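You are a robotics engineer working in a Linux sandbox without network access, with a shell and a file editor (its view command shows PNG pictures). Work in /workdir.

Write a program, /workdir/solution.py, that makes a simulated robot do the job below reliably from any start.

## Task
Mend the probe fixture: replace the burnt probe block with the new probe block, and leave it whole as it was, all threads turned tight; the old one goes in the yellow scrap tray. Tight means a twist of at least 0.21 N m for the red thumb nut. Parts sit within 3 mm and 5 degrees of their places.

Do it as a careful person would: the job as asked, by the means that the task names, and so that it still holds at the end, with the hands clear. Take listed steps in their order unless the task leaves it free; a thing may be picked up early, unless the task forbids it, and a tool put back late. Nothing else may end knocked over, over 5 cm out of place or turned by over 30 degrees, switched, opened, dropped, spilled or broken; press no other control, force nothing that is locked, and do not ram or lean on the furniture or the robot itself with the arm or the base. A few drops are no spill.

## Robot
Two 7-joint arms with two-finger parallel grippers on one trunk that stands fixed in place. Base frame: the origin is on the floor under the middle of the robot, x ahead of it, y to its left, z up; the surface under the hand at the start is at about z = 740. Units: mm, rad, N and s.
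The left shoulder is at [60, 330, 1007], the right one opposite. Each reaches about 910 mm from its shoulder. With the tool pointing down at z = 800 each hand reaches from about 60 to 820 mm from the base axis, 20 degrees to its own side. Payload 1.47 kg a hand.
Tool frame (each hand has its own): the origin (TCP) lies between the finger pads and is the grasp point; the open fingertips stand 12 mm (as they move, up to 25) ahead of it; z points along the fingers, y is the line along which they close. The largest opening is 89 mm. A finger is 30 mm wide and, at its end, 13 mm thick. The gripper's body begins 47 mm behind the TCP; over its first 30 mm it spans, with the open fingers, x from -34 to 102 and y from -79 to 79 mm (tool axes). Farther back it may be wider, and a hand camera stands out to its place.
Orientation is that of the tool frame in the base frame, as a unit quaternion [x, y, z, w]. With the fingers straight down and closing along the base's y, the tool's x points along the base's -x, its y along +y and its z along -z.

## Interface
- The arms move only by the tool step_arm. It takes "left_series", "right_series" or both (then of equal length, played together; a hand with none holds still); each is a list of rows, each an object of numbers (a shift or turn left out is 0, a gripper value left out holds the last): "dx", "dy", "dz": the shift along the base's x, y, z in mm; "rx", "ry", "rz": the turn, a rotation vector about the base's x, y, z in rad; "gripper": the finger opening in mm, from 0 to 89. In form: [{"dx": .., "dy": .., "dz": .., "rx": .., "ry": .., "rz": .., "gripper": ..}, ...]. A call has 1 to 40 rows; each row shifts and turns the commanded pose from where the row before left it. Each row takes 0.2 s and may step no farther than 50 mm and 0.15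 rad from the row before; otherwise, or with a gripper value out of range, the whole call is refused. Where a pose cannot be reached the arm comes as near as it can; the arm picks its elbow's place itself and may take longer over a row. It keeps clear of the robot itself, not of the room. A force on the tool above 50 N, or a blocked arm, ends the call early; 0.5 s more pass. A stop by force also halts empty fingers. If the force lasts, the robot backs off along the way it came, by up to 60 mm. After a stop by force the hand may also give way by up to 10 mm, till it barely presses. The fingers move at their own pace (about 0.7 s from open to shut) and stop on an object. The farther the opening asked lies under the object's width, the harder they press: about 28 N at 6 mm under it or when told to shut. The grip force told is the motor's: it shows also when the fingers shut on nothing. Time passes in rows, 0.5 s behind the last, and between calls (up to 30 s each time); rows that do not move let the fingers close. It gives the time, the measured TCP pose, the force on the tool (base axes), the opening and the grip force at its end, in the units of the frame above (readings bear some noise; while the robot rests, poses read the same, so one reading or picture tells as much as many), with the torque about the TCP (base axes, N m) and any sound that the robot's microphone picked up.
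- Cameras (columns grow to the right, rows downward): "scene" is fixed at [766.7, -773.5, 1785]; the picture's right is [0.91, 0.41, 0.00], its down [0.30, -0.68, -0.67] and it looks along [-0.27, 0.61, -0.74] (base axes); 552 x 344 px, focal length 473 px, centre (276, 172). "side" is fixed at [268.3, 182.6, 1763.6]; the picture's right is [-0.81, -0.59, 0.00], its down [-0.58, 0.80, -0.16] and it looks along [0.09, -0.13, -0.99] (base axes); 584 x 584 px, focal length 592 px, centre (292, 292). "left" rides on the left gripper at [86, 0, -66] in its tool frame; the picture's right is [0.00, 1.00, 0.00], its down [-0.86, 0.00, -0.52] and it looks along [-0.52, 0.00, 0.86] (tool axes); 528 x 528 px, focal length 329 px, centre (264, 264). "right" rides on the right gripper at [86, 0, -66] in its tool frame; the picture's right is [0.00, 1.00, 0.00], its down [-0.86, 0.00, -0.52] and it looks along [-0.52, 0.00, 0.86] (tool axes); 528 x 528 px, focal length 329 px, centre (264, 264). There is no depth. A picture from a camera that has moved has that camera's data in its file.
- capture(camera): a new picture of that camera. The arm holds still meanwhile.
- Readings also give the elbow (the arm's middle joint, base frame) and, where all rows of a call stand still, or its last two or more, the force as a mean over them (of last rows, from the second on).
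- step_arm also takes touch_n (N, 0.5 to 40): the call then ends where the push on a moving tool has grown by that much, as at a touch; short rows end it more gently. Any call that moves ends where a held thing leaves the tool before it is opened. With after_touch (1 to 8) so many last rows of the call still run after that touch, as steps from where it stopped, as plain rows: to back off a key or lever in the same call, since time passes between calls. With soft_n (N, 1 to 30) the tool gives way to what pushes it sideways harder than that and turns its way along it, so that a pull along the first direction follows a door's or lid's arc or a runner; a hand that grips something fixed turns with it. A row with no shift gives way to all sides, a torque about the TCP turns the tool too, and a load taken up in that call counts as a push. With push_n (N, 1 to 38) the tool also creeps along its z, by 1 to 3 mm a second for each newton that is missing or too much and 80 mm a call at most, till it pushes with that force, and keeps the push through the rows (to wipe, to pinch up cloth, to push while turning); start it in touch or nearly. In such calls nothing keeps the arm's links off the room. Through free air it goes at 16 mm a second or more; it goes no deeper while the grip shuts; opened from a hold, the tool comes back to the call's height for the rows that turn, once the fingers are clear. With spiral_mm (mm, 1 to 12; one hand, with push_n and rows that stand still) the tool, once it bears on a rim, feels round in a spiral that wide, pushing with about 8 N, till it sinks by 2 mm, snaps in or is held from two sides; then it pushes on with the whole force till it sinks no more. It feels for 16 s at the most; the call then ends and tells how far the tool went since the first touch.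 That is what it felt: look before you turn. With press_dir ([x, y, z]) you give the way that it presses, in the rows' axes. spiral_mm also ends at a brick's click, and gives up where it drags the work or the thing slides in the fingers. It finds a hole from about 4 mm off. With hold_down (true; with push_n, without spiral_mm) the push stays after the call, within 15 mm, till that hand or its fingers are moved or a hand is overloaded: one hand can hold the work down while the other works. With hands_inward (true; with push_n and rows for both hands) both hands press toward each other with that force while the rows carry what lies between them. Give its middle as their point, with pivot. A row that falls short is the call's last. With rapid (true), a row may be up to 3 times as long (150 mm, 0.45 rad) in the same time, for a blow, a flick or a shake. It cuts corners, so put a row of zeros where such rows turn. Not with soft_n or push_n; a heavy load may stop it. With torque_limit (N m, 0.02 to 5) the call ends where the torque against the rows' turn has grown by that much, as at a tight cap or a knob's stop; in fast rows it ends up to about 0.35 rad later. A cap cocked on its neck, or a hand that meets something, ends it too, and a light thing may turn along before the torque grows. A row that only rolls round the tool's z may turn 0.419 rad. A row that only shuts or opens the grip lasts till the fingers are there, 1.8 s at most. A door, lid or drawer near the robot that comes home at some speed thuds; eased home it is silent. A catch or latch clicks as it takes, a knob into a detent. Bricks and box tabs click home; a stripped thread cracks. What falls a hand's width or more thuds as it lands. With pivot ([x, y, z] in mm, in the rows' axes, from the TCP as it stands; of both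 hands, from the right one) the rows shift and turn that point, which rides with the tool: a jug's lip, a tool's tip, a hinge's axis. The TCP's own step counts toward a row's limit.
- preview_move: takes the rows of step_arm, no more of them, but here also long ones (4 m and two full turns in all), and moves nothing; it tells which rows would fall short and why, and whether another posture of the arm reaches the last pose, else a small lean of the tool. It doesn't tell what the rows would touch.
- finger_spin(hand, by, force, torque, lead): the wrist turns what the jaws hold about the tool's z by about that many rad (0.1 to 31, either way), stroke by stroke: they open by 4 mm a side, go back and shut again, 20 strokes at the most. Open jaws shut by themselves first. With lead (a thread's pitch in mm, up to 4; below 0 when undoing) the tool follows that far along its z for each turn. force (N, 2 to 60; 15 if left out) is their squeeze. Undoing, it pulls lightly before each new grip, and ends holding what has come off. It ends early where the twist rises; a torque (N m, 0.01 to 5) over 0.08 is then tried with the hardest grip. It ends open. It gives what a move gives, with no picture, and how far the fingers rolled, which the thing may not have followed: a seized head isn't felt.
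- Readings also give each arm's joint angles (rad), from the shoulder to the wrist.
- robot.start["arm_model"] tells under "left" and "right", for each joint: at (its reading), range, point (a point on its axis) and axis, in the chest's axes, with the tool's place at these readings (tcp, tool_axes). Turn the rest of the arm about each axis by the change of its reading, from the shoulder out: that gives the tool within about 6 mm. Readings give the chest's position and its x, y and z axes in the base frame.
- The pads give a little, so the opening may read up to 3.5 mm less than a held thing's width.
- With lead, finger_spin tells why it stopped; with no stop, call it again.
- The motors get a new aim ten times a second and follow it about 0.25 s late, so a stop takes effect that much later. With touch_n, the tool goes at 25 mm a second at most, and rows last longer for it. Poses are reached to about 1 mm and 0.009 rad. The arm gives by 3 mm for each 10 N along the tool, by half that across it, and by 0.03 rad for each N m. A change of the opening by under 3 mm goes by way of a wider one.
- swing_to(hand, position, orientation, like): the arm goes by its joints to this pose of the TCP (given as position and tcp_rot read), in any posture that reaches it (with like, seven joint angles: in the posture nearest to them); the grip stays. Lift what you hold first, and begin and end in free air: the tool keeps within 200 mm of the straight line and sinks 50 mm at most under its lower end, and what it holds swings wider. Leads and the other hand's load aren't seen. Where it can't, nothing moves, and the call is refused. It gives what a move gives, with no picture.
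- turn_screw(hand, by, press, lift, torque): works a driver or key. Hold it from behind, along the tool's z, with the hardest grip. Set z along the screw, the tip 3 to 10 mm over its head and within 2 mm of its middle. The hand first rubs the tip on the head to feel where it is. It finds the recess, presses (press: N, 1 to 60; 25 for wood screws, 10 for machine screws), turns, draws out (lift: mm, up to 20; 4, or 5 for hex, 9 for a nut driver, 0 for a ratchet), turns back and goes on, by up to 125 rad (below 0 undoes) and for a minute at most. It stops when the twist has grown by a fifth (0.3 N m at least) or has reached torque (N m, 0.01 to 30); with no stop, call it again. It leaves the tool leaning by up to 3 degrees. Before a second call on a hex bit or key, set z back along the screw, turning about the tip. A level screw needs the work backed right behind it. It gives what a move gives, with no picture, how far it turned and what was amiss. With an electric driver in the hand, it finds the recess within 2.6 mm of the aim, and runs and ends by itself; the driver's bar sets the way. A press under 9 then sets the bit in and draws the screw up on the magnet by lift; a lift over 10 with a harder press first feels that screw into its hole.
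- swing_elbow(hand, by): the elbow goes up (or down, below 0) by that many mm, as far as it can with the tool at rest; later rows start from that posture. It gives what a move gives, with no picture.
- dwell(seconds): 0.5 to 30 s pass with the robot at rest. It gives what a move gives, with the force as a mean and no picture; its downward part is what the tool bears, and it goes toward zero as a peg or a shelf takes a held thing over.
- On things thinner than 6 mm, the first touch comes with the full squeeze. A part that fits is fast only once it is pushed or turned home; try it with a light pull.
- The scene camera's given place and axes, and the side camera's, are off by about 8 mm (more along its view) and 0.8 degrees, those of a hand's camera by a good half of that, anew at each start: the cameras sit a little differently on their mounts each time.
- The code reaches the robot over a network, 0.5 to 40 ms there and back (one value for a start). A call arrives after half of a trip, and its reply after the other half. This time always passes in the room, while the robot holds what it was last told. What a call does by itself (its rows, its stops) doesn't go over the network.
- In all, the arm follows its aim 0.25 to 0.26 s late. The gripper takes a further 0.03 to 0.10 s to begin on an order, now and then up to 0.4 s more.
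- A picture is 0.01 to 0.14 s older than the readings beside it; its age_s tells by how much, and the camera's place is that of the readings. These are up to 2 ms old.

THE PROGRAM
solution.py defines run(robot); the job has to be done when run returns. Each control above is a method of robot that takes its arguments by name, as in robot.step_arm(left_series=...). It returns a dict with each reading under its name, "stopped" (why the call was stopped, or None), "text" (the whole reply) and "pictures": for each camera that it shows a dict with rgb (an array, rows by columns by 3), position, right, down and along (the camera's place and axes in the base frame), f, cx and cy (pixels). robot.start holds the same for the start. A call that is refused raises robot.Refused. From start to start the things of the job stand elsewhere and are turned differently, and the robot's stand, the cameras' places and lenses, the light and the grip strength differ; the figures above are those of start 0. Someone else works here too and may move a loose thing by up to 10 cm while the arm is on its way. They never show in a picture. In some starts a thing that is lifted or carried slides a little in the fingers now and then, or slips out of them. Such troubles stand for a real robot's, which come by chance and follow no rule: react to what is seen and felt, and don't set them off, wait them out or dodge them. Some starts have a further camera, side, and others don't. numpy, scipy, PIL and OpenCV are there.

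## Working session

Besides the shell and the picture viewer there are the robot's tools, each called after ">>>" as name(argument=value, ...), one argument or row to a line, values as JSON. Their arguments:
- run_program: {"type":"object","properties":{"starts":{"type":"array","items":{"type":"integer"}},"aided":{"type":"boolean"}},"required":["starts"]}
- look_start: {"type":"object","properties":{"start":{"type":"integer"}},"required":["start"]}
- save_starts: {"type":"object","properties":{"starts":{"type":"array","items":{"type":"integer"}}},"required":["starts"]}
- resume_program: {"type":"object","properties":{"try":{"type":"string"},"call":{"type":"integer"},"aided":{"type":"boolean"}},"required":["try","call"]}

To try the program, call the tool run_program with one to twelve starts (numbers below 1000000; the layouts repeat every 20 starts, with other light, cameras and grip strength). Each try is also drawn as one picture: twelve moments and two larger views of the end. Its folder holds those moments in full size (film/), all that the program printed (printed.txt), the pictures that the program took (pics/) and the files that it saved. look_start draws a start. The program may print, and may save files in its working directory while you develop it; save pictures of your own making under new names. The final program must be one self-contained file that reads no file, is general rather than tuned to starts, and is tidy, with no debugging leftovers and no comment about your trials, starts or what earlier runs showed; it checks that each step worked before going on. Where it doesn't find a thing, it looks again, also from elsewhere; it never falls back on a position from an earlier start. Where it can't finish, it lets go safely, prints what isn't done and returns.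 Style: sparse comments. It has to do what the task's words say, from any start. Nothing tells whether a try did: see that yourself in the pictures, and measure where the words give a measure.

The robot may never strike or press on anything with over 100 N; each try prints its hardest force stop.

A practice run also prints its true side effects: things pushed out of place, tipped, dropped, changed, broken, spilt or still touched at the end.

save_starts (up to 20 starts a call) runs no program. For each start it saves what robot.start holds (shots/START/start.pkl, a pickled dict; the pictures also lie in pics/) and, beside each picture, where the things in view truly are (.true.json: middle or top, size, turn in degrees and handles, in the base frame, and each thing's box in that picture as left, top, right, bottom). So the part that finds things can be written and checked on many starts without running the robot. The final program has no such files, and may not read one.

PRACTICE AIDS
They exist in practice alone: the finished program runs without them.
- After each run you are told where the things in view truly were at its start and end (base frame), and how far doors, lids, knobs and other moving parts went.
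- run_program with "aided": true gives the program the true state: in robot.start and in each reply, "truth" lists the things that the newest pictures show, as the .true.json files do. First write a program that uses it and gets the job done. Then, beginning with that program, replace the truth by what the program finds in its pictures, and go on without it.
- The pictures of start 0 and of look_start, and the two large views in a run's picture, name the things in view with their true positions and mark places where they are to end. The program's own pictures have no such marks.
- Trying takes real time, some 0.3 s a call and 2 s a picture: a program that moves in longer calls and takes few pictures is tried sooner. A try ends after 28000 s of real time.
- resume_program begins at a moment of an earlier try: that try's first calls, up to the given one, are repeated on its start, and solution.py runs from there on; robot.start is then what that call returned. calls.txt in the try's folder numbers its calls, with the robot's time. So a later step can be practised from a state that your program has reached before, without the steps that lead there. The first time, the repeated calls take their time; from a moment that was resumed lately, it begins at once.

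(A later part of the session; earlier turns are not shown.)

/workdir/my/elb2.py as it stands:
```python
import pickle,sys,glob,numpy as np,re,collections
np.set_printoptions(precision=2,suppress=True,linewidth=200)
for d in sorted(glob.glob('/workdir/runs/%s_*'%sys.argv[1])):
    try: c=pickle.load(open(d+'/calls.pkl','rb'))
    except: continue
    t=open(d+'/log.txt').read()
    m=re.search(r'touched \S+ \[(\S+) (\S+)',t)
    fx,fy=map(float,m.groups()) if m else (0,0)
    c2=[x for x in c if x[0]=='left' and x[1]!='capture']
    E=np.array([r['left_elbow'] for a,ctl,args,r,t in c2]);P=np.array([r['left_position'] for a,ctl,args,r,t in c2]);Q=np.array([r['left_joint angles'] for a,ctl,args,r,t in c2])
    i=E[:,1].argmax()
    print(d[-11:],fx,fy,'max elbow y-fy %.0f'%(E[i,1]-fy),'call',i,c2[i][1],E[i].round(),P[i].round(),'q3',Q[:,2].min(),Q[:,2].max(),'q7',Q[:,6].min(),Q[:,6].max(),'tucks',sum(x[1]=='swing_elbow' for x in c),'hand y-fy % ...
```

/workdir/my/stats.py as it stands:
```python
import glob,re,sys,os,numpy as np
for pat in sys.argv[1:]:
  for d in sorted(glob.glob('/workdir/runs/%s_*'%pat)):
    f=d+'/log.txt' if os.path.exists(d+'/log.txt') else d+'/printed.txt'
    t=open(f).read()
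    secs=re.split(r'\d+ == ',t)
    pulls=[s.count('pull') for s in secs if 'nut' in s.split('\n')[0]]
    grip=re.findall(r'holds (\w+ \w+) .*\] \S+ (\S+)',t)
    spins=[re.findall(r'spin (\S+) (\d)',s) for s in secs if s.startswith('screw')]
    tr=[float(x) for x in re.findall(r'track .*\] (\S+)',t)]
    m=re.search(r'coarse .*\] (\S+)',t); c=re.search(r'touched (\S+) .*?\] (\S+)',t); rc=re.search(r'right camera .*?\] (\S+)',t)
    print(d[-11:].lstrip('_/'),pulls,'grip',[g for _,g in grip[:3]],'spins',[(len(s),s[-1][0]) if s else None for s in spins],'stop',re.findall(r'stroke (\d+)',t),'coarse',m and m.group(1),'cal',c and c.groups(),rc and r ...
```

>>> run_program(
  starts=[100,101,102,103,104,105,106,107,108,109,110,111],
)

```text
start 100: the program ran to its end; ended at 698 s after 399 calls; force stops 0; side effects: none; picture: runs/024_start100/film.png
truly, at the start (base frame, mm): new probe block middle [496.0, 316.0, 758.0], turned 66.0 degrees; guard plate middle [447.0, 20.0, 817.0], turned -90.0 degrees; red thumb nut middle [447.0, 92.0, 832.0], turned -90.0 degrees; red thumb nut middle [447.0, -52.0, 832.0], turned -90.0 degrees; burnt probe block middle [447.0, 20.0, 808.0], turned -90.0 degrees; scrap tray top [447.0, -260.0, 744.0], turned -90.0 degrees; yellow scrap tray middle [447.0, -260.0, 754.0], turned -90.0 degrees; leaflet middle [733.0, 12.0, 873.0], turned -106.0 degrees
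truly, at the end (base frame, mm): new probe block middle [447.0, 20.0, 808.0], turned -90.0 degrees; guard plate middle [448.0, 19.0, 817.0], turned -90.0 degrees; red thumb nut middle [447.0, 92.0, 832.0], turned -111.0 degrees; red thumb nut middle [447.0, -52.0, 832.0], turned -70.0 degrees; burnt probe block middle [447.0, -256.0, 762.0], turned -91.0 degrees; scrap tray top [447.0, -260.0, 744.0], turned -90.0 degrees; blue power relay middle [497.0, -460.0, 755.0], turned -78.0 degrees; yellow scrap tray middle [447.0, -260.0, 754.0], turned -90.0 degrees
The new block is fitted, both nuts are tight and the burnt block is in the scrap tray.

start 101: the program ran to its end; ended at 692 s after 397 calls; force stops 0; side effects: none; picture: runs/024_start101/film.png
truly, at the start (base frame, mm): new probe block middle [643.0, 246.0, 758.0], turned -133.0 degrees; guard plate middle [547.0, 20.0, 817.0], turned -90.0 degrees; red thumb nut middle [547.0, 92.0, 832.0], turned -90.0 degrees; red thumb nut middle [547.0, -52.0, 832.0], turned -90.0 degrees; burnt probe block middle [547.0, 20.0, 808.0], turned -90.0 degrees; scrap tray top [547.0, -260.0, 744.0], turned -90.0 degrees; yellow scrap tray middle [547.0, -260.0, 754.0], turned -90.0 degrees
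truly, at the end (base frame, mm): new probe block middle [547.0, 20.0, 808.0], turned -90.0 degrees; guard plate middle [547.0, 20.0, 817.0], turned -90.0 degrees; red thumb nut middle [547.0, 92.0, 832.0], turned -115.0 degrees; red thumb nut middle [547.0, -52.0, 832.0], turned -101.0 degrees; burnt probe block middle [547.0, -256.0, 762.0], turned -90.0 degrees; scrap tray top [547.0, -260.0, 744.0], turned -90.0 degrees; blue power relay middle [597.0, -460.0, 755.0], turned -78.0 degrees; yellow scrap tray middle [547.0, -260.0, 754.0], turned -90.0 degrees
The new block is fitted, both nuts are tight and the burnt block is in the scrap tray.

start 102: the program ran to its end; ended at 726 s after 429 calls; force stops 0; side effects: none; picture: runs/024_start102/film.png
truly, at the start (base frame, mm): new probe block middle [475.0, 231.0, 758.0], turned 127.0 degrees; guard plate middle [547.0, 20.0, 817.0], turned -90.0 degrees; red thumb nut middle [547.0, 92.0, 832.0], turned -90.0 degrees; red thumb nut middle [547.0, -52.0, 832.0], turned -90.0 degrees; burnt probe block middle [547.0, 20.0, 808.0], turned -90.0 degrees; scrap tray top [547.0, -260.0, 744.0], turned -90.0 degrees; yellow scrap tray middle [547.0, -260.0, 754.0], turned -90.0 degrees
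truly, at the end (base frame, mm): new probe block middle [547.0, 20.0, 808.0], turned -90.0 degrees; guard plate middle [548.0, 19.0, 817.0], turned -90.0 degrees; red thumb nut middle [547.0, 92.0, 832.0], turned -107.0 degrees; red thumb nut middle [547.0, -52.0, 832.0], turned -130.0 degrees; burnt probe block middle [548.0, -254.0, 762.0], turned -90.0 degrees; scrap tray top [547.0, -260.0, 744.0], turned -90.0 degrees; blue power relay middle [597.0, -460.0, 755.0], turned -78.0 degrees; yellow scrap tray middle [547.0, -260.0, 754.0], turned -90.0 degrees
387 the fingers did not get round the guard plate
The new block is fitted, both nuts are tight and the burnt block is in the scrap tray.

start 103: the program ran to its end; ended at 732 s after 426 calls; force stops 0; side effects: none; picture: runs/024_start103/film.png
truly, at the start (base frame, mm): new probe block middle [517.0, 221.0, 758.0], turned 176.0 degrees; guard plate middle [397.0, 20.0, 817.0], turned -90.0 degrees; red thumb nut middle [397.0, 92.0, 832.0], turned -90.0 degrees; red thumb nut middle [397.0, -52.0, 832.0], turned -90.0 degrees; burnt probe block middle [397.0, 20.0, 808.0], turned -90.0 degrees; scrap tray top [397.0, -260.0, 744.0], turned -90.0 degrees; yellow scrap tray middle [397.0, -260.0, 754.0], turned -90.0 degrees
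truly, at the end (base frame, mm): new probe block middle [397.0, 20.0, 808.0], turned -90.0 degrees; guard plate middle [397.0, 19.0, 817.0], turned -90.0 degrees; red thumb nut middle [397.0, 92.0, 832.0], turned -98.0 degrees; red thumb nut middle [397.0, -52.0, 832.0], turned -112.0 degrees; burnt probe block middle [397.0, -261.0, 762.0], turned -90.0 degrees; scrap tray top [397.0, -260.0, 744.0], turned -90.0 degrees; blue power relay middle [447.0, -460.0, 755.0], turned -78.0 degrees; yellow scrap tray middle [397.0, -260.0, 754.0], turned -90.0 degrees
389 stopped in row 9 (left hand): the held thing left the tool; the comman
The new block is fitted, both nuts are tight and the burnt block is in the scrap tray.

start 104: the program ran to its end; ended at 698 s after 407 calls; force stops 0; side effects: none; picture: runs/024_start104/film.png
truly, at the start (base frame, mm): new probe block middle [686.0, 257.0, 758.0], turned -89.0 degrees; guard plate middle [547.0, 20.0, 817.0], turned -90.0 degrees; red thumb nut middle [547.0, 92.0, 832.0], turned -90.0 degrees; red thumb nut middle [547.0, -52.0, 832.0], turned -90.0 degrees; burnt probe block middle [547.0, 20.0, 808.0], turned -90.0 degrees; scrap tray top [547.0, -260.0, 744.0], turned -90.0 degrees; yellow scrap tray middle [547.0, -260.0, 754.0], turned -90.0 degrees
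truly, at the end (base frame, mm): new probe block middle [547.0, 20.0, 808.0], turned -90.0 degrees; guard plate middle [548.0, 21.0, 817.0], turned -90.0 degrees; red thumb nut middle [547.0, 92.0, 832.0], turned -114.0 degrees; red thumb nut middle [547.0, -52.0, 832.0], turned -132.0 degrees; burnt probe block middle [547.0, -251.0, 762.0], turned -90.0 degrees; scrap tray top [547.0, -260.0, 744.0], turned -90.0 degrees; blue power relay middle [597.0, -460.0, 755.0], turned -78.0 degrees; yellow scrap tray middle [547.0, -260.0, 754.0], turned -90.0 degrees
The new block is fitted, both nuts are tight and the burnt block is in the scrap tray.

start 105: the program ran to its end; ended at 680 s after 402 calls; force stops 0; side effects: none; picture: runs/024_start105/film.png
truly, at the start (base frame, mm): new probe block middle [491.0, 237.0, 758.0], turned -159.0 degrees; guard plate middle [397.0, -80.0, 817.0], turned -90.0 degrees; red thumb nut middle [397.0, -8.0, 832.0], turned -90.0 degrees; red thumb nut middle [397.0, -152.0, 832.0], turned -90.0 degrees; burnt probe block middle [397.0, -80.0, 808.0], turned -90.0 degrees; scrap tray top [397.0, -360.0, 744.0], turned -90.0 degrees; yellow scrap tray middle [397.0, -360.0, 754.0], turned -90.0 degrees; leaflet middle [697.0, -20.0, 873.0], turned -99.0 degrees
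truly, at the end (base frame, mm): new probe block middle [397.0, -80.0, 808.0], turned -90.0 degrees; guard plate middle [398.0, -80.0, 817.0], turned -90.0 degrees; red thumb nut middle [397.0, -8.0, 832.0], turned -107.0 degrees; red thumb nut middle [397.0, -152.0, 832.0], turned -77.0 degrees; burnt probe block middle [395.0, -359.0, 762.0], turned -90.0 degrees; scrap tray top [397.0, -360.0, 744.0], turned -90.0 degrees; blue power relay middle [447.0, -560.0, 755.0], turned -78.0 degrees; yellow scrap tray middle [397.0, -360.0, 754.0], turned -90.0 degrees; leaflet middle [697.0, -20.0, 873.0], turned -99.0 degrees
The new block is fitted, both nuts are tight and the burnt block is in the scrap tray.

start 106: the program ran to its end; ended at 685 s after 402 calls; force stops 0; side effects: none; picture: runs/024_start106/film.png
truly, at the start (base frame, mm): new probe block middle [596.0, -6.0, 758.0], turned 141.0 degrees; guard plate middle [447.0, 20.0, 817.0], turned -90.0 degrees; red thumb nut middle [447.0, 92.0, 832.0], turned -90.0 degrees; red thumb nut middle [447.0, -52.0, 832.0], turned -90.0 degrees; burnt probe block middle [447.0, 20.0, 808.0], turned -90.0 degrees; scrap tray top [447.0, -260.0, 744.0], turned -90.0 degrees; yellow scrap tray middle [447.0, -260.0, 754.0], turned -90.0 degrees; blue power relay middle [497.0, -460.0, 755.0], turned -78.0 degrees
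truly, at the end (base frame, mm): new probe block middle [447.0, 20.0, 808.0], turned -90.0 degrees; guard plate middle [447.0, 20.0, 817.0], turned -90.0 degrees; red thumb nut middle [447.0, 92.0, 832.0], turned -107.0 degrees; red thumb nut middle [447.0, -52.0, 832.0], turned 129.0 degrees; burnt probe block middle [447.0, -259.0, 762.0], turned -90.0 degrees; scrap tray top [447.0, -260.0, 744.0], turned -90.0 degrees; blue power relay middle [497.0, -460.0, 755.0], turned -78.0 degrees; yellow scrap tray middle [447.0, -260.0, 754.0], turned -90.0 degrees
The new block is fitted, both nuts are tight and the burnt block is in the scrap tray.

start 107: the program ran to its end; ended at 829 s after 479 calls; force stops 0; side effects: none; picture: runs/024_start107/film.png
truly, at the start (base frame, mm): new probe block middle [522.0, 127.0, 758.0], turned 121.0 degrees; guard plate middle [397.0, -80.0, 817.0], turned -90.0 degrees; red thumb nut middle [397.0, -8.0, 832.0], turned -90.0 degrees; red thumb nut middle [397.0, -152.0, 832.0], turned -90.0 degrees; burnt probe block middle [397.0, -80.0, 808.0], turned -90.0 degrees; scrap tray top [397.0, -360.0, 744.0], turned -90.0 degrees; yellow scrap tray middle [397.0, -360.0, 754.0], turned -90.0 degrees; blue power relay middle [447.0, -560.0, 755.0], turned -78.0 degrees; leaflet middle [727.0, -105.0, 873.0], turned -93.0 degrees
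truly, at the end (base frame, mm): new probe block middle [397.0, -80.0, 808.0], turned -90.0 degrees; guard plate middle [397.0, -80.0, 817.0], turned -90.0 degrees; red thumb nut middle [397.0, -8.0, 832.0], turned -95.0 degrees; red thumb nut middle [397.0, -152.0, 832.0], turned -73.0 degrees; burnt probe block middle [399.0, -354.0, 762.0], turned -90.0 degrees; scrap tray top [397.0, -360.0, 744.0], turned -90.0 degrees; blue power relay middle [447.0, -560.0, 755.0], turned -78.0 degrees; yellow scrap tray middle [397.0, -360.0, 754.0], turned -90.0 degrees
359 stopped in row 12 (left hand): the held thing left the tool; the comma
424 stopped in row 12 (left hand): the held thing left the tool; the comma
457 stopped in row 4 (left hand): the held thing left the tool; the comman
The new block is fitted, both nuts are tight and the burnt block is in the scrap tray.

start 108: the program ran to its end; ended at 735 s after 425 calls; force stops 0; side effects: none; picture: runs/024_start108/film.png
truly, at the start (base frame, mm): new probe block middle [390.0, 253.0, 758.0], turned 20.0 degrees; guard plate middle [447.0, 20.0, 817.0], turned -90.0 degrees; red thumb nut middle [447.0, 92.0, 832.0], turned -90.0 degrees; red thumb nut middle [447.0, -52.0, 832.0], turned -90.0 degrees; burnt probe block middle [447.0, 20.0, 808.0], turned -90.0 degrees; scrap tray top [447.0, -260.0, 744.0], turned -90.0 degrees; yellow scrap tray middle [447.0, -260.0, 754.0], turned -90.0 degrees; leaflet middle [736.0, -21.0, 873.0], turned -96.0 degrees; blue power relay middle [497.0, -460.0, 755.0], turned -78.0 degrees
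truly, at the end (base frame, mm): new probe block middle [447.0, 20.0, 808.0], turned -90.0 degrees; guard plate middle [448.0, 21.0, 817.0], turned -90.0 degrees; red thumb nut middle [447.0, 92.0, 832.0], turned -112.0 degrees; red thumb nut middle [447.0, -52.0, 832.0], turned -126.0 degrees; burnt probe block middle [448.0, -257.0, 762.0], turned -90.0 degrees; scrap tray top [447.0, -260.0, 744.0], turned -90.0 degrees; blue power relay middle [497.0, -460.0, 755.0], turned -78.0 degrees; yellow scrap tray middle [447.0, -260.0, 754.0], turned -90.0 degrees
313 stopped in row 4 (right hand): the held thing left the tool; the comma
The new block is fitted, both nuts are tight and the burnt block is in the scrap tray.

start 109: the program ran to its end; ended at 455 s after 281 calls; force stops 0; side effects: none; picture: runs/024_start109/film.png
truly, at the start (base frame, mm): new probe block middle [627.0, 170.0, 758.0], turned 141.0 degrees; guard plate middle [497.0, -30.0, 817.0], turned -90.0 degrees; red thumb nut middle [497.0, 42.0, 832.0], turned -90.0 degrees; red thumb nut middle [497.0, -102.0, 832.0], turned -90.0 degrees; burnt probe block middle [497.0, -30.0, 808.0], turned -90.0 degrees; scrap tray top [497.0, -310.0, 744.0], turned -90.0 degrees; yellow scrap tray middle [497.0, -310.0, 754.0], turned -90.0 degrees
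truly, at the end (base frame, mm): new probe block middle [627.0, 170.0, 758.0], turned 141.0 degrees; guard plate middle [465.0, -1.0, 813.0], turned -90.0 degrees; red thumb nut middle [550.0, 42.0, 799.0], turned 179.0 degrees; red thumb nut middle [550.0, -101.0, 799.0], turned -73.0 degrees; burnt probe block middle [497.0, -30.0, 808.0], turned -90.0 degrees; scrap tray top [497.0, -310.0, 744.0], turned -90.0 degrees; blue power relay middle [547.0, -510.0, 755.0], turned -78.0 degrees; yellow scrap tray middle [497.0, -310.0, 754.0], turned -90.0 degrees
266 stopped in row 5 (left hand): the held thing left the tool; the comman
281 the guard plate lies where it cannot be gripped
310 the guard plate lies where it cannot be gripped
342 the guard plate lies where it cannot be gripped
371 the guard plate lies where it cannot be gripped
389 the guard plate lies where it cannot be gripped
417 the guard plate lies where it cannot be gripped
449 the guard plate lies where it cannot be gripped
Could not take off the guard plate: the guard plate lies where it cannot be gripped.
Not done: take off the guard plate; put the burnt block in the scrap tray; fit the new block; refit the guard plate; screw the first nut tight; screw the second nut tight.

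start 110: the program ran to its end; ended at 689 s after 401 calls; force stops 0; side effects: none; picture: runs/024_start110/film.png
truly, at the start (base frame, mm): new probe block middle [421.0, 242.0, 758.0], turned -152.0 degrees; guard plate middle [397.0, 20.0, 817.0], turned -90.0 degrees; red thumb nut middle [397.0, 92.0, 832.0], turned -90.0 degrees; red thumb nut middle [397.0, -52.0, 832.0], turned -90.0 degrees; burnt probe block middle [397.0, 20.0, 808.0], turned -90.0 degrees; scrap tray top [397.0, -260.0, 744.0], turned -90.0 degrees; yellow scrap tray middle [397.0, -260.0, 754.0], turned -90.0 degrees; blue power relay middle [447.0, -460.0, 755.0], turned -78.0 degrees
truly, at the end (base frame, mm): new probe block middle [397.0, 20.0, 808.0], turned -90.0 degrees; guard plate middle [397.0, 20.0, 817.0], turned -90.0 degrees; red thumb nut middle [397.0, 92.0, 832.0], turned -105.0 degrees; red thumb nut middle [397.0, -52.0, 832.0], turned -121.0 degrees; burnt probe block middle [396.0, -254.0, 762.0], turned -90.0 degrees; scrap tray top [397.0, -260.0, 744.0], turned -90.0 degrees; blue power relay middle [447.0, -460.0, 755.0], turned -78.0 degrees; yellow scrap tray middle [397.0, -260.0, 754.0], turned -90.0 degrees; leaflet middle [755.0, 151.0, 873.0], turned -82.0 degrees
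The new block is fitted, both nuts are tight and the burnt block is in the scrap tray.

start 111: the program ran to its end; ended at 769 s after 433 calls; force stops 0; side effects: none; picture: runs/024_start111/film.png
truly, at the start (base frame, mm): new probe block middle [717.0, 349.0, 758.0], turned 124.0 degrees; guard plate middle [497.0, 70.0, 817.0], turned -90.0 degrees; red thumb nut middle [497.0, 142.0, 832.0], turned -90.0 degrees; red thumb nut middle [497.0, -2.0, 832.0], turned -90.0 degrees; burnt probe block middle [497.0, 70.0, 808.0], turned -90.0 degrees; scrap tray top [497.0, -210.0, 744.0], turned -90.0 degrees; yellow scrap tray middle [497.0, -210.0, 754.0], turned -90.0 degrees
truly, at the end (base frame, mm): new probe block middle [497.0, 71.0, 808.0], turned -90.0 degrees; guard plate middle [497.0, 70.0, 817.0], turned -90.0 degrees; red thumb nut middle [497.0, 142.0, 832.0], turned -114.0 degrees; red thumb nut middle [497.0, -2.0, 832.0], turned -130.0 degrees; burnt probe block middle [496.0, -204.0, 762.0], turned -90.0 degrees; scrap tray top [497.0, -210.0, 744.0], turned -90.0 degrees; blue power relay middle [547.0, -410.0, 755.0], turned -78.0 degrees; yellow scrap tray middle [497.0, -210.0, 754.0], turned -90.0 degrees
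340 the new block was not where it had been
371 the new block was out of reach
The new block is fitted, both nuts are tight and the burnt block is in the scrap tray.
```

```bash
cd /workdir && tail -70 runs/024_start109/log.txt | cut -c1-220; python3 my/stats.py 024; python3 my/elb2.py 024 | cut -c1-80
```

```text
310   candidate guard plate [526.4 17.3 790.4 y170.0 t0.0] [529.9 24.2 792.6 y179.3 t2.7] 0.17 True [-8, 8, -6]
310 found guard plate [468.6 -2.5 809.8 y89.6 t43.6]
310 spot [457.2 289.3 740.2 y90.0 t0.0] 341.99
310   grasp guard plate [0.0 0.0 27.0 y0.0 t0.0] 51.90 -0.87
310 TROUBLE the guard plate lies where it cannot be gripped
328   candidate guard plate [469.6 -1.5 790.4 y90.0 t0.0] [470.4 -2.7 791.5 y89.7 t0.0] 0.56 True [10, 10, 24]
328   candidate guard plate [469.6 -29.5 790.4 y90.0 t0.0] [470.6 -22.2 791.8 y89.6 t7.6] 0.45 True [2, -2, 10]
328   candidate guard plate [469.6 26.5 790.4 y90.0 t0.0] [470.5 26.5 791.4 y89.7 t0.0] 0.41 True [-2, -4, 10]
328   candidate guard plate [532.6 -64.5 790.4 y0.0 t0.0] [529.1 -69.2 808.9 y-3.5 t15.5] 0.21 True [-6, 2, -6]
328   candidate guard plate [525.6 54.5 790.4 y0.0 t0.0] [530.7 57.1 792.2 y-0.3 t0.0] 0.17 True [-6, -6, -6]
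342   candidate guard plate [463.6 -3.5 790.4 y100.0 t0.0] [468.6 -2.7 809.3 y89.7 t43.5] 0.99 True [24, 15, 24]
342   candidate guard plate [470.6 -31.5 790.4 y90.0 t0.0] [471.0 -21.3 798.4 y89.7 t17.4] 0.57 True [10, 8, 14]
342   candidate guard plate [526.6 -10.5 790.4 y170.0 t0.0] [529.0 0.1 789.0 y179.4 t5.8] 0.24 True [-10, 7, -6]
342   candidate guard plate [470.6 24.5 790.4 y90.0 t0.0] [469.4 19.6 794.8 y89.6 t6.5] 0.43 True [10, -4, 10]
342   candidate guard plate [526.6 17.5 790.4 y170.0 t0.0] [529.4 21.2 789.6 y179.4 t5.0] 0.17 True [-8, 8, -6]
342 found guard plate [468.6 -2.7 809.3 y89.7 t43.5]
342 spot [457.2 289.3 740.2 y90.0 t0.0] 341.99
342   grasp guard plate [0.0 0.0 27.0 y0.0 t0.0] 53.59 -0.87
342 TROUBLE the guard plate lies where it cannot be gripped
358   candidate guard plate [469.6 -1.7 790.4 y90.0 t0.0] [470.4 -2.4 791.9 y89.7 t0.0] 0.57 True [10, 8, 24]
358   candidate guard plate [469.6 -29.7 790.4 y90.0 t0.0] [470.5 -21.8 791.9 y89.7 t2.8] 0.45 True [2, -2, 10]
358   candidate guard plate [525.6 54.3 790.4 y0.0 t0.0] [530.8 57.4 792.3 y-0.3 t0.0] 0.17 True [-6, -6, -6]
358   candidate guard plate [469.6 26.3 790.4 y90.0 t0.0] [470.7 13.1 791.7 y89.7 t3.1] 0.46 True [-2, 2, 12]
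358   candidate guard plate [532.6 -64.7 790.4 y0.0 t0.0] [529.7 -68.9 807.4 y-3.5 t14.5] 0.21 True [-6, 2, -6]
371   candidate guard plate [463.6 -3.7 790.4 y100.0 t0.0] [468.6 -2.7 809.3 y89.7 t43.5] 0.98 True [24, 15, 24]
371   candidate guard plate [470.6 -31.7 790.4 y90.0 t0.0] [470.9 -21.5 800.8 y89.7 t24.4] 0.55 True [10, 14, 10]
371   candidate guard plate [470.6 24.3 790.4 y90.0 t0.0] [471.0 13.2 801.2 y89.7 t25.8] 0.53 True [10, 2, 10]
371   candidate guard plate [526.6 24.3 790.4 y170.0 t0.0] [528.0 40.6 780.7 y179.4 t11.2] 0.20 True [-6, 6, -6]
371   candidate guard plate [526.6 -31.7 790.4 y0.0 t0.0] [528.9 -26.2 791.1 y-0.2 t4.5] 0.18 True [-8, 8, -5]
371 found guard plate [468.6 -2.7 809.3 y89.7 t43.5]
371 spot [457.2 289.3 740.2 y90.0 t0.0] 341.99
371   grasp guard plate [0.0 0.0 27.0 y0.0 t0.0] 53.72 -0.87
371 TROUBLE the guard plate lies where it cannot be gripped
389   candidate guard plate [469.6 -8.7 790.4 y90.0 t0.0] [468.6 -2.7 809.3 y89.7 t43.4] 0.98 True [24, 24, 24]
389   candidate guard plate [469.6 19.3 790.4 y90.0 t0.0] [470.7 8.5 792.3 y89.7 t8.8] 0.49 True [-2, 6, 18]
389   candidate guard plate [469.6 -36.7 790.4 y90.0 t0.0] [470.3 -31.8 791.5 y89.7 t0.0] 0.42 True [-2, -2, 10]
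389   candidate guard plate [532.6 -64.7 790.4 y0.0 t0.0] [528.7 -68.7 811.8 y-3.2 t16.8] 0.22 True [-6, 2, -6]
389   candidate guard plate [469.6 47.3 790.4 y90.0 t0.0] [470.9 52.7 791.8 y89.7 t8.4] 0.41 True [-1, -6, 0]
389 found guard plate [468.6 -2.7 809.3 y89.7 t43.4]
389 spot [457.2 289.3 740.2 y90.0 t0.0] 352.41
389   grasp guard plate [0.0 0.0 27.0 y0.0 t0.0] 53.73 -0.87
389 TROUBLE the guard plate lies where it cannot be gripped
404   candidate guard plate [469.6 -1.7 790.4 y90.0 t0.0] [470.4 -2.5 791.3 y89.7 t0.0] 0.56 True [24, 10, 10]
404   candidate guard plate [469.6 -29.7 790.4 y90.0 t0.0] [470.6 -22.6 791.3 y89.7 t4.9] 0.44 True [10, -2, 2]
404   candidate guard plate [469.6 26.3 790.4 y90.0 t0.0] [470.5 13.9 791.2 y89.7 t0.1] 0.46 True [12, 2, -2]
404   candidate guard plate [532.6 -64.7 790.4 y0.0 t0.0] [529.4 -69.3 808.9 y-3.7 t15.8] 0.22 True [-6, 2, -6]
404   candidate guard plate [525.6 19.3 790.4 y0.0 t0.0] [530.5 7.3 796.2 y-0.2 t4.8] 0.14 True [-6, -6, -6]
417   candidate guard plate [463.6 -3.7 790.4 y100.0 t0.0] [468.7 -2.9 809.0 y89.7 t43.4] 0.97 True [24, 15, 24]
417   candidate guard plate [470.6 -31.7 790.4 y90.0 t0.0] [471.1 -20.9 798.1 y89.6 t19.0] 0.59 True [14, 8, 10]
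417   candidate guard plate [526.6 -24.7 790.4 y10.0 t0.0] [529.5 -34.8 791.6 y-0.2 t2.9] 0.19 True [-5, 8, -8]
417   candidate guard plate [470.6 24.3 790.4 y90.0 t0.0] [468.8 15.5 808.8 y89.7 t43.1] 0.68 True [10, 3, 10]
417   candidate guard plate [526.6 45.3 790.4 y0.0 t0.0] [530.7 57.3 794.6 y-0.3 t0.0] 0.27 True [-8, 6, -6]
417 found guard plate [468.7 -2.9 809.0 y89.7 t43.4]
417 spot [457.2 289.3 740.2 y90.0 t0.0] 341.99
417   grasp guard plate [0.0 0.0 27.0 y0.0 t0.0] 54.87 -0.87
417 TROUBLE the guard plate lies where it cannot be gripped
435   candidate guard plate [469.7 -1.9 790.4 y90.0 t0.0] [470.3 -2.3 791.3 y89.7 t0.0] 0.56 True [24, 10, 10]
435   candidate guard plate [469.7 -29.9 790.4 y90.0 t0.0] [470.4 -22.2 791.3 y89.7 t4.2] 0.45 True [10, -2, 2]
435   candidate guard plate [469.7 26.1 790.4 y90.0 t0.0] [470.6 13.4 791.2 y89.7 t3.9] 0.47 True [12, 4, -2]
435   candidate guard plate [532.7 -64.9 790.4 y0.0 t0.0] [528.8 -68.5 811.6 y-3.2 t16.6] 0.23 True [-6, 2, -6]
435   candidate guard plate [525.7 19.1 790.4 y0.0 t0.0] [530.4 17.3 791.0 y-0.4 t0.0] 0.13 True [-6, -6, -6]
449   candidate guard plate [463.7 -3.9 790.4 y90.0 t0.0] [468.7 -2.9 808.7 y89.7 t43.4] 0.98 True [24, 15, 24]
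449   candidate guard plate [470.7 -31.9 790.4 y90.0 t0.0] [471.2 -20.7 797.7 y89.7 t18.6] 0.59 True [16, 8, 10]
449   candidate guard plate [526.7 59.1 790.4 y0.0 t0.0] [530.7 57.2 794.3 y-0.4 t0.0] 0.27 True [-8, 6, -6]
449   candidate guard plate [470.7 24.1 790.4 y90.0 t0.0] [470.4 13.5 794.6 y89.6 t0.0] 0.41 True [10, -4, 10]
449   candidate guard plate [526.7 24.1 790.4 y170.0 t0.0] [529.1 38.4 785.2 y179.4 t7.6] 0.19 True [-6, 7, -8]
449 found guard plate [468.7 -2.9 808.7 y89.7 t43.4]
449 spot [457.2 289.3 740.2 y90.0 t0.0] 341.99
449   grasp guard plate [0.0 0.0 27.0 y0.0 t0.0] 56.51 -0.87
449 TROUBLE the guard plate lies where it cannot be gripped
24_start100 [9, 9, 1, 1] grip ['23.30', '23.70', '23.40'] spins [(3, '0.30'), (2, '0.33')] stop ['8', '8'] coarse 0.59 cal ('0.11', '0.94') 0.95 mintrack [0.7, 0.7] spiral 0
24_start101 [9, 9, 1, 1] grip ['22.20', '22.10', '27.60'] spins [(2, '0.33'), (2, '0.33')] stop ['8', '8'] coarse 0.56 cal ('0.59', '0.92') 0.95 mintrack [0.78, 0.8] spiral 0
24_start102 [9, 9, 1, 1] grip ['27.70', '27.60', '27.60'] spins [(2, '0.33'), (2, '0.33')] stop ['8', '8'] coarse 0.90 cal ('5.22', '0.91') 0.95 mintrack [0.72, 0.78] spiral 0
24_start103 [9, 9, 1, 1] grip ['27.60', '27.20', '28.00'] spins [(2, '0.33'), (2, '0.33')] stop ['8', '8'] coarse 0.78 cal ('-0.46', '0.92') 0.95 mintrack [0.74, 0.88] spiral 0
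24_start104 [9, 9, 1, 1] grip ['27.00', '27.00', '27.20'] spins [(3, '0.30'), (2, '0.33')] stop ['8', '8'] coarse 0.34 cal ('5.84', '0.92') 0.95 mintrack [0.73, 0.74] spiral 1
24_start105 [9, 9, 1, 1] grip ['27.50', '26.90', '22.30'] spins [(2, '0.33'), (2, '0.33')] stop ['8', '8'] coarse 0.51 cal ('0.00', '0.94') 0.91 mintrack [0.64, 0.78] spiral 0
24_start106 [9, 10, 1, 1] grip ['21.80', '21.10', '24.80'] spins [(2, '0.33'), (2, '0.33')] stop ['8', '8'] coarse 0.94 cal ('1.55', '0.93') 0.96 mintrack [0.81, 0.88] spiral 0
24_start107 [9, 9, 1, 1] grip ['27.50', '26.70', '27.60'] spins [(4, '0.28'), (2, '0.33')] stop ['8', '8'] coarse 0.62 cal ('2.74', '0.94') 0.97 mintrack [0.69, 0.85] spiral 0
24_start108 [9, 9, 1, 1] grip ['27.60', '27.40', '27.40'] spins [(2, '0.33'), (2, '0.33')] stop ['8', '8'] coarse 0.87 cal ('0.01', '0.93') 0.97 mintrack [0.7, 0.73] spiral 0
24_start109 [10, 9] grip ['23.70', '23.20', '19.40'] spins [] stop [] coarse 0.50 cal ('1.63', '0.93') None mintrack [0.98, 0.99] spiral 0
24_start110 [9, 9, 1, 1] grip ['27.10', '27.40', '27.90'] spins [(2, '0.33'), (2, '0.33')] stop ['8', '8'] coarse 0.57 cal ('-2.08', '0.94') 0.96 mintrack [0.72, 0.72] spiral 0
24_start111 [9, 9, 1, 1] grip ['22.60', '22.20', '22.40'] spins [(3, '0.30'), (2, '0.33')] stop ['8', '8'] coarse 0.85 cal ('2.71', '0.93') 0.94 mintrack [0.0, 0.7] spiral 0
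24_start100 447.7 20.1 max elbow y-fy 333 call 168 step_arm [ 204.  353. 1269.] 
24_start101 547.1 19.5 max elbow y-fy 322 call 168 step_arm [ 193.  341. 1272.] 
24_start102 547.6 19.6 max elbow y-fy 343 call 186 step_arm [ 232.  363. 1246.] 
24_start103 396.6 19.6 max elbow y-fy 323 call 135 step_arm [  54.  342. 1303.] 
24_start104 547.3 20.5 max elbow y-fy 316 call 165 step_arm [ 169.  337. 1286.] 
24_start105 396.6 -79.3 max elbow y-fy 411 call 322 swing_to [  64.  332. 1305.]
24_start106 446.2 20.3 max elbow y-fy 315 call 136 step_arm [  67.  336. 1303.] 
24_start107 398.2 -79.8 max elbow y-fy 416 call 154 swing_to [  60.  337. 1306.]
24_start108 447.8 20.2 max elbow y-fy 326 call 168 step_arm [ 217.  346. 1257.] 
24_start109 497.4 -30.7 max elbow y-fy 369 call 223 swing_to [  54.  338. 1306.]
24_start110 397.5 19.5 max elbow y-fy 326 call 135 step_arm [  60.  345. 1302.] 
24_start111 497.4 70.5 max elbow y-fy 281 call 199 step_arm [ 192.  351. 1273.] 
```

View /workdir/runs/024_start109/film.png

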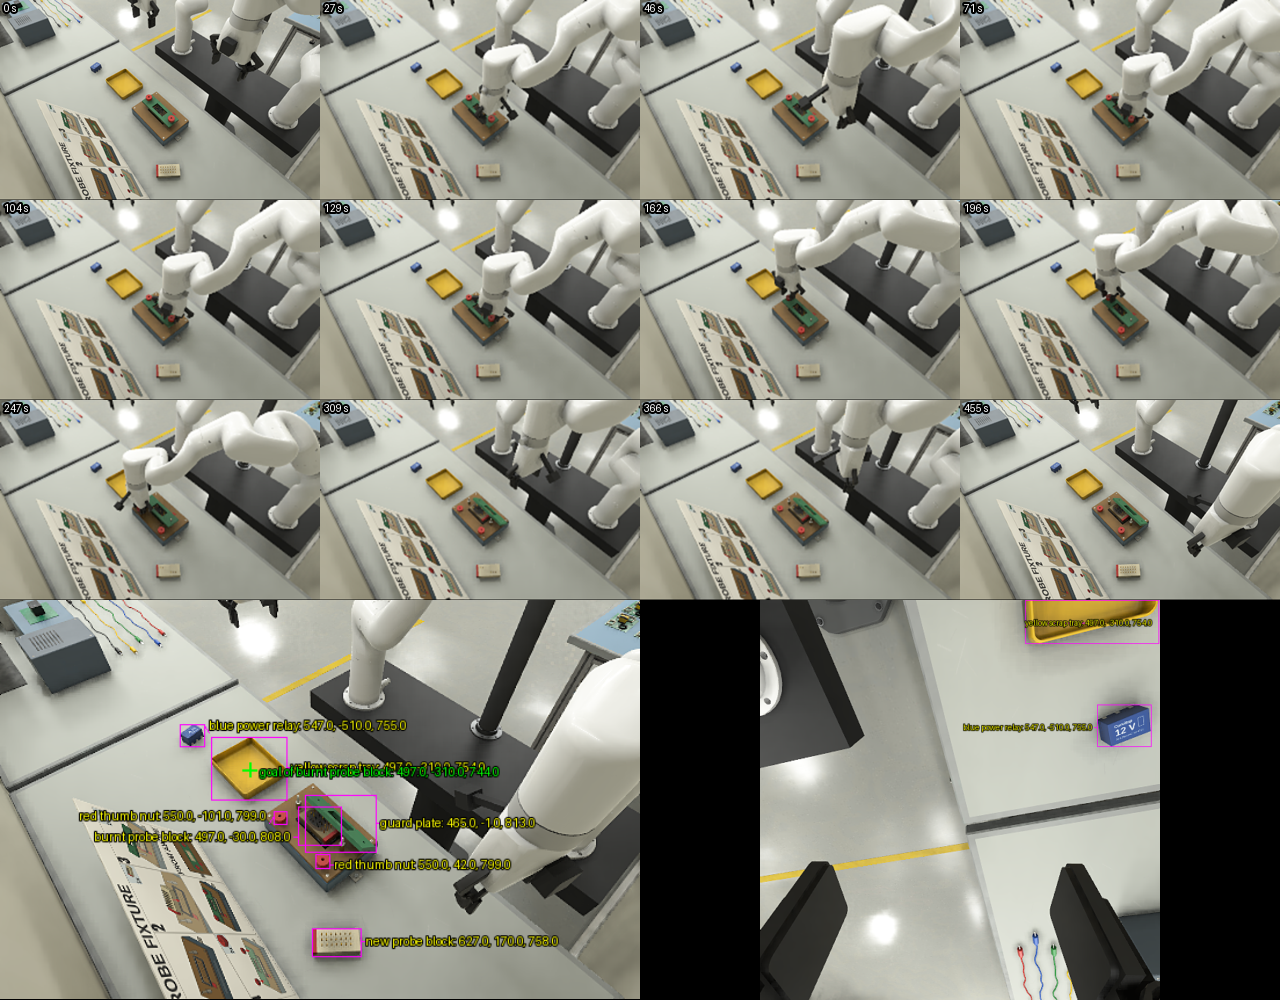

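```bash
cd /workdir && grep -n -A22 "take off the guard" runs/024_start109/log.txt | cut -c1-200; ls runs/024_start109/pics | tail -30 | head -12; cat runs/024_start109/calls.txt | sed -n 205,235p | cut -c1-200; for s in 102 103 107 108 111; do echo == $s; grep -B4 -A1 TROUBLE runs/024_start$s/log.txt | cut -c1-200; grep found runs/024_start$s/log.txt; done
```

```text
44:250 == take off the guard plate elbows 1192.00 1283.00
45-250 spot [457.2 289.3 740.2 y90.0 t0.0] 352.41
46-250   grasp guard plate [0.0 0.0 24.0 y0.0 t0.0] 0.62 -0.88
47-256   track guard plate [497.5 -30.7 812.0 y90.0 t0.1] 0.98
48-261   track guard plate [497.4 -30.7 812.3 y90.0 t0.1] 0.99
49-263   holds guard plate [0.0 0.0 -24.2 y0.0 t0.2] 56.20 19.40
50-266 TROUBLE stopped in row 5 (left hand): the held thing left the tool; the commanded pose is now the measured one
51-281   candidate guard plate [465.8 -3.4 790.4 y90.0 t0.0] [468.4 -2.7 808.7 y89.7 t43.3] 0.99 True [24, 24, 24]
52-281   candidate guard plate [465.8 31.6 790.4 y90.0 t0.0] [468.8 52.3 808.5 y89.8 t43.2] 0.62 True [0, 4, 9]
53-281   candidate guard plate [465.8 -38.4 790.4 y90.0 t0.0] [468.5 -33.9 788.1 y89.7 t13.1] 0.42 True [10, -4, -2]
54-281   candidate guard plate [528.8 -66.4 790.4 y0.0 t0.0] [528.6 -68.5 811.2 y-2.8 t15.9] 0.21 True [-6, 2, -6]
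55-281   candidate guard plate [521.8 -31.4 798.4 y40.0 t0.0] [521.2 -29.1 798.3 y35.6 t0.0] 0.06 True [-10, -14, -8]
56-281 found guard plate [468.4 -2.7 808.7 y89.7 t43.3]
57-281 spot [457.2 289.3 740.2 y90.0 t0.0] 352.41
58-281   grasp guard plate [0.0 0.0 27.0 y0.0 t0.0] 55.87 -0.87
59-281 TROUBLE the guard plate lies where it cannot be gripped
60-297   candidate guard plate [469.4 -1.7 790.4 y90.0 t0.0] [470.4 -2.5 791.2 y89.7 t0.0] 0.56 True [10, 10, 24]
61-297   candidate guard plate [469.4 -29.7 790.4 y90.0 t0.0] [470.3 -22.7 791.1 y89.7 t0.1] 0.46 True [2, -2, 10]
62-297   candidate guard plate [469.4 26.3 790.4 y90.0 t0.0] [470.8 15.0 791.7 y89.7 t9.2] 0.46 True [-2, 0, 10]
63-297   candidate guard plate [532.4 -64.7 790.4 y0.0 t0.0] [529.4 -69.9 806.5 y-4.1 t15.8] 0.21 True [-6, 2, -6]
64-297   candidate guard plate [525.4 54.3 790.4 y0.0 t0.0] [518.4 57.1 842.4 y-0.5 t36.8] 0.22 True [-6, -6, -6]
65-310   candidate guard plate [463.4 -3.7 790.4 y100.0 t0.0] [468.6 -2.5 809.8 y89.6 t43.6] 0.97 True [24, 15, 24]
66-310   candidate guard plate [470.4 -31.7 790.4 y90.0 t0.0] [471.1 -20.9 798.8 y89.7 t18.2] 0.58 True [10, 8, 14]
265_left.json
265_left.png
268_left.json
268_left.png
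272_left.json
272_left.png
278_left.json
278_left.png
281_left.json
281_left.png
284_left.json
284_left.png
205 348.8 s swing_to
206 349.9 s dwell
207 349.9 s capture
208 352.9 s swing_to
209 354.0 s dwell
210 354.0 s capture
211 357.1 s swing_to
212 358.1 s dwell
213 358.1 s capture
214 361.0 s step_arm
215 362.2 s swing_to
216 363.2 s dwell
217 363.2 s capture
218 366.3 s swing_to
219 367.3 s dwell
220 367.3 s capture
221 370.4 s swing_to
222 371.4 s dwell
223 371.5 s capture
224 375.1 s step_arm
225 376.2 s step_arm
226 376.9 s step_arm
227 378.8 s swing_to
228 379.8 s dwell
229 379.8 s capture
230 383.7 s swing_to
231 384.7 s dwell
232 384.7 s capture
233 387.8 s swing_to
234 388.8 s dwell
235 388.8 s capture
== 102
371   track new block [548.0 18.7 790.5 y90.1 t0.9] 0.97
371 == refit the guard plate elbows 1247.40 1275.60
371   grasp guard plate [0.0 0.0 24.0 y0.0 t0.0] 0.67 -1.58
380   track guard plate [647.2 339.2 740.5 y90.2 t0.2] 1.00
387 TROUBLE the fingers did not get round the guard plate
401   candidate guard plate [599.2 333.2 740.5 y80.0 t0.0] [587.8 334.0 741.1 y90.2 t0.0] 1.00 True [24, 24, 24]
49 found new block [474.5 230.6 739.0 y-52.6 t0.1]
296 found scrap tray [547.4 -260.6 740.0 y89.8 t0.1]
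401 found guard plate [587.8 334.0 741.1 y90.2 t0.0]
== 103
372   grasp guard plate [0.0 0.0 24.0 y0.0 t0.0] 0.33 -0.07
379   track guard plate [437.9 359.0 739.9 y-179.9 t0.1] 1.00
385   track guard plate [437.5 359.4 740.2 y-179.8 t0.1] 0.96
387   holds guard plate [1.3 0.0 -23.7 y0.0 t0.5] 56.30 22.60
389 TROUBLE stopped in row 9 (left hand): the held thing left the tool; the commanded pose is now the measured one
405   candidate guard plate [437.5 360.5 740.4 y0.0 t0.0] [436.9 357.5 740.7 y-0.2 t0.1] 0.99 True [24, 24, 24]
51 found new block [517.3 219.9 739.3 y-3.4 t0.0]
294 found scrap tray [396.3 -259.8 740.5 y89.9 t0.0]
405 found guard plate [436.9 357.5 740.7 y179.8 t0.1]
== 107
337   grasp new block [0.0 0.0 35.5 y180.0 t0.0] 1.51 -0.61
343   track new block [522.6 127.9 739.5 y-58.6 t0.1] 0.96
349   track new block [522.9 127.5 740.0 y-58.9 t0.2] 0.93
351   holds new block [0.1 0.0 -35.6 y180.0 t0.0] 44.10 22.00
359 TROUBLE stopped in row 12 (left hand): the held thing left the tool; the commanded pose is now the measured one
373   candidate new block [381.8 100.7 740.2 y60.0 t0.0] [378.6 98.8 739.2 y65.9 t0.1] 0.86 True [24, 24, 24]
--
407   grasp guard plate [0.0 0.0 24.0 y0.0 t0.0] 0.17 0.17
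413   track guard plate [460.1 259.1 739.5 y179.6 t0.1] 1.00
417   track guard plate [459.8 259.1 739.7 y179.6 t0.1] 0.99
419   holds guard plate [-0.4 0.0 -23.8 y0.0 t0.1] 56.00 27.60
424 TROUBLE stopped in row 12 (left hand): the held thing left the tool; the commanded pose is now the measured one
440   candidate guard plate [445.2 160.5 740.2 y150.0 t0.0] [443.6 161.3 740.5 y152.1 t0.0] 0.95 True [24, 24, 24]
--
440   grasp guard plate [0.0 0.0 24.0 y0.0 t0.0] 0.15 -0.07
448   track guard plate [443.8 161.0 739.7 y152.2 t0.0] 1.00
452   track guard plate [443.6 161.2 739.7 y152.3 t0.0] 1.00
454   holds guard plate [-0.6 0.0 -24.2 y0.0 t0.1] 55.80 22.20
457 TROUBLE stopped in row 4 (left hand): the held thing left the tool; the commanded pose is now the measured one
473   candidate guard plate [447.0 159.0 740.2 y150.0 t0.0] [443.6 161.1 740.3 y151.4 t0.0] 0.99 True [24, 24, 24]
53 found new block [524.8 126.6 737.9 y-58.6 t0.2]
296 found scrap tray [398.5 -359.3 740.9 y89.9 t0.2]
373 found new block [378.6 98.8 739.2 y65.9 t0.1]
440 found guard plate [443.6 161.3 740.5 y152.1 t0.0]
473 found guard plate [443.6 161.1 740.3 y151.4 t0.0]
== 108
292   grasp burnt block [0.0 0.0 35.5 y180.0 t0.0] 0.45 -0.84
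302   track burnt block [447.4 18.9 790.1 y90.0 t0.3] 0.97
309   track burnt block [447.1 18.5 790.0 y89.7 t0.3] 0.70
311   holds burnt block [0.5 0.0 -36.5 y180.0 t0.3] 43.70 27.50
313 TROUBLE stopped in row 4 (right hand): the held thing left the tool; the commanded pose is now the measured one
328   candidate burnt block [448.7 19.7 798.1 y90.0 t0.0] [445.5 19.7 790.9 y89.7 t7.1] 0.78 True [24, 24, 18]
51 found new block [389.9 252.7 739.7 y-160.3 t0.1]
292 found scrap tray [447.3 -260.1 739.4 y89.8 t0.2]
328 found burnt block [447.6 19.8 790.1 y90.1 t0.0]
== 111
328   track burnt block [496.4 -210.9 741.0 y90.3 t5.7] 0.85
332 == fit the new block elbows 1302.50 1276.70
332   grasp new block [0.0 0.0 35.5 y0.0 t0.0] 0.93 2.13
340   track new block [718.0 349.2 739.6 y-56.2 t0.0] 0.00
340 TROUBLE the new block was not where it had been
354   candidate new block [789.0 343.2 740.4 y130.0 t0.0] [792.4 345.4 739.5 y128.5 t0.0] 0.93 True [24, 10, 24]
--
354   candidate new block [810.0 322.2 740.4 y130.0 t0.0] [810.5 323.0 740.4 y128.2 t4.4] 0.52 True [6, 4, 6]
354   candidate new block [817.0 175.2 740.4 y50.0 t0.0] [807.4 190.7 755.0 y56.1 t45.9] 0.44 True [-16, 0, -6]
354   candidate new block [497.4 70.5 790.4 y90.0 t0.0] [499.3 67.9 786.5 y87.8 t19.0] 0.69 True [-16, -9, 0]
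354 found new block [792.4 345.4 739.5 y-51.5 t0.0]
371 TROUBLE the new block was out of reach
388   candidate new block [730.4 346.4 740.4 y90.0 t0.0] [733.3 339.4 739.9 y94.1 t0.0] 0.94 True [24, 24, 24]
49 found new block [718.0 349.2 739.6 y-56.2 t0.0]
293 found scrap tray [497.5 -209.0 740.5 y90.0 t0.1]
354 found new block [792.4 345.4 739.5 y-51.5 t0.0]
388 found new block [733.3 339.4 739.9 y-85.9 t0.0]
```

```bash
cd /workdir && grep -n "26[0-9]\.[0-9] s" runs/024_start109/calls.txt; ls runs/024_start109/pics/*.png | sed -n 22,34p; python3 - <<'E'
import glob
from PIL import Image
f=sorted(glob.glob('/workdir/runs/024_start109/pics/*_left.png'))[-21:-18]
print(f)
im=Image.new('RGB',(528*3,528))
for i,x in enumerate(f): im.paste(Image.open(x),(528*i,0))
im.save('/workdir/my/lean109.png')
E
cat dev/tail_hook.py
```

```text
140:140 260.3 s step_arm
141:141 261.3 s dwell
142:142 261.3 s capture
143:143 262.8 s step_arm
144:144 264.8 s step_arm
145:145 266.3 s step_arm
146:146 267.5 s step_arm
147:147 268.6 s step_arm
148:148 269.5 s step_arm
runs/024_start109/pics/181_left.png
runs/024_start109/pics/185_left.png
runs/024_start109/pics/188_left.png
runs/024_start109/pics/194_left.png
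runs/024_start109/pics/198_left.png
runs/024_start109/pics/201_left.png
runs/024_start109/pics/205_left.png
runs/024_start109/pics/208_left.png
runs/024_start109/pics/212_left.png
runs/024_start109/pics/218_left.png
runs/024_start109/pics/221_left.png
runs/024_start109/pics/225_left.png
runs/024_start109/pics/229_left.png
['/workdir/runs/024_start109/pics/242_left.png', '/workdir/runs/024_start109/pics/245_left.png', '/workdir/runs/024_start109/pics/248_left.png']
import pickle
def run(robot):
    st = dict(robot.start)
    st.update(robot.dwell(seconds=0.5))
    st.setdefault("arm_model", pickle.load(open("/workdir/shots/11/start.pkl", "rb"))["arm_model"])
    st["pictures"] = {c: robot.capture(camera=c)["pictures"][c] for c in ("left", "right")}
    class R:
        start, Refused = st, robot.Refused
        def __getattr__(self, n): return getattr(robot, n)
    job = Job(R())
    job.table = 740.3
    job.fixture = frame((497.1, 69.7, 790.3), np.radians(90.1))
    job.left.camera.mount = np.array([7.4, 0, 0, -0.001, -0.003, 0.002])
    job.plate.pose = frame((498, 327, 740.3))
    job.nuts[0].pose, job.nuts[1].pose = frame((549, 142, 790.3)), frame((549, -2, 790.3))
    job.find(job.left, job.new, np.array([717, 349, 0]))
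    job.bring(job.left, job.new, lambda _: job.fixture, 8)
    print(open("log.txt").read()[-2500:])
```

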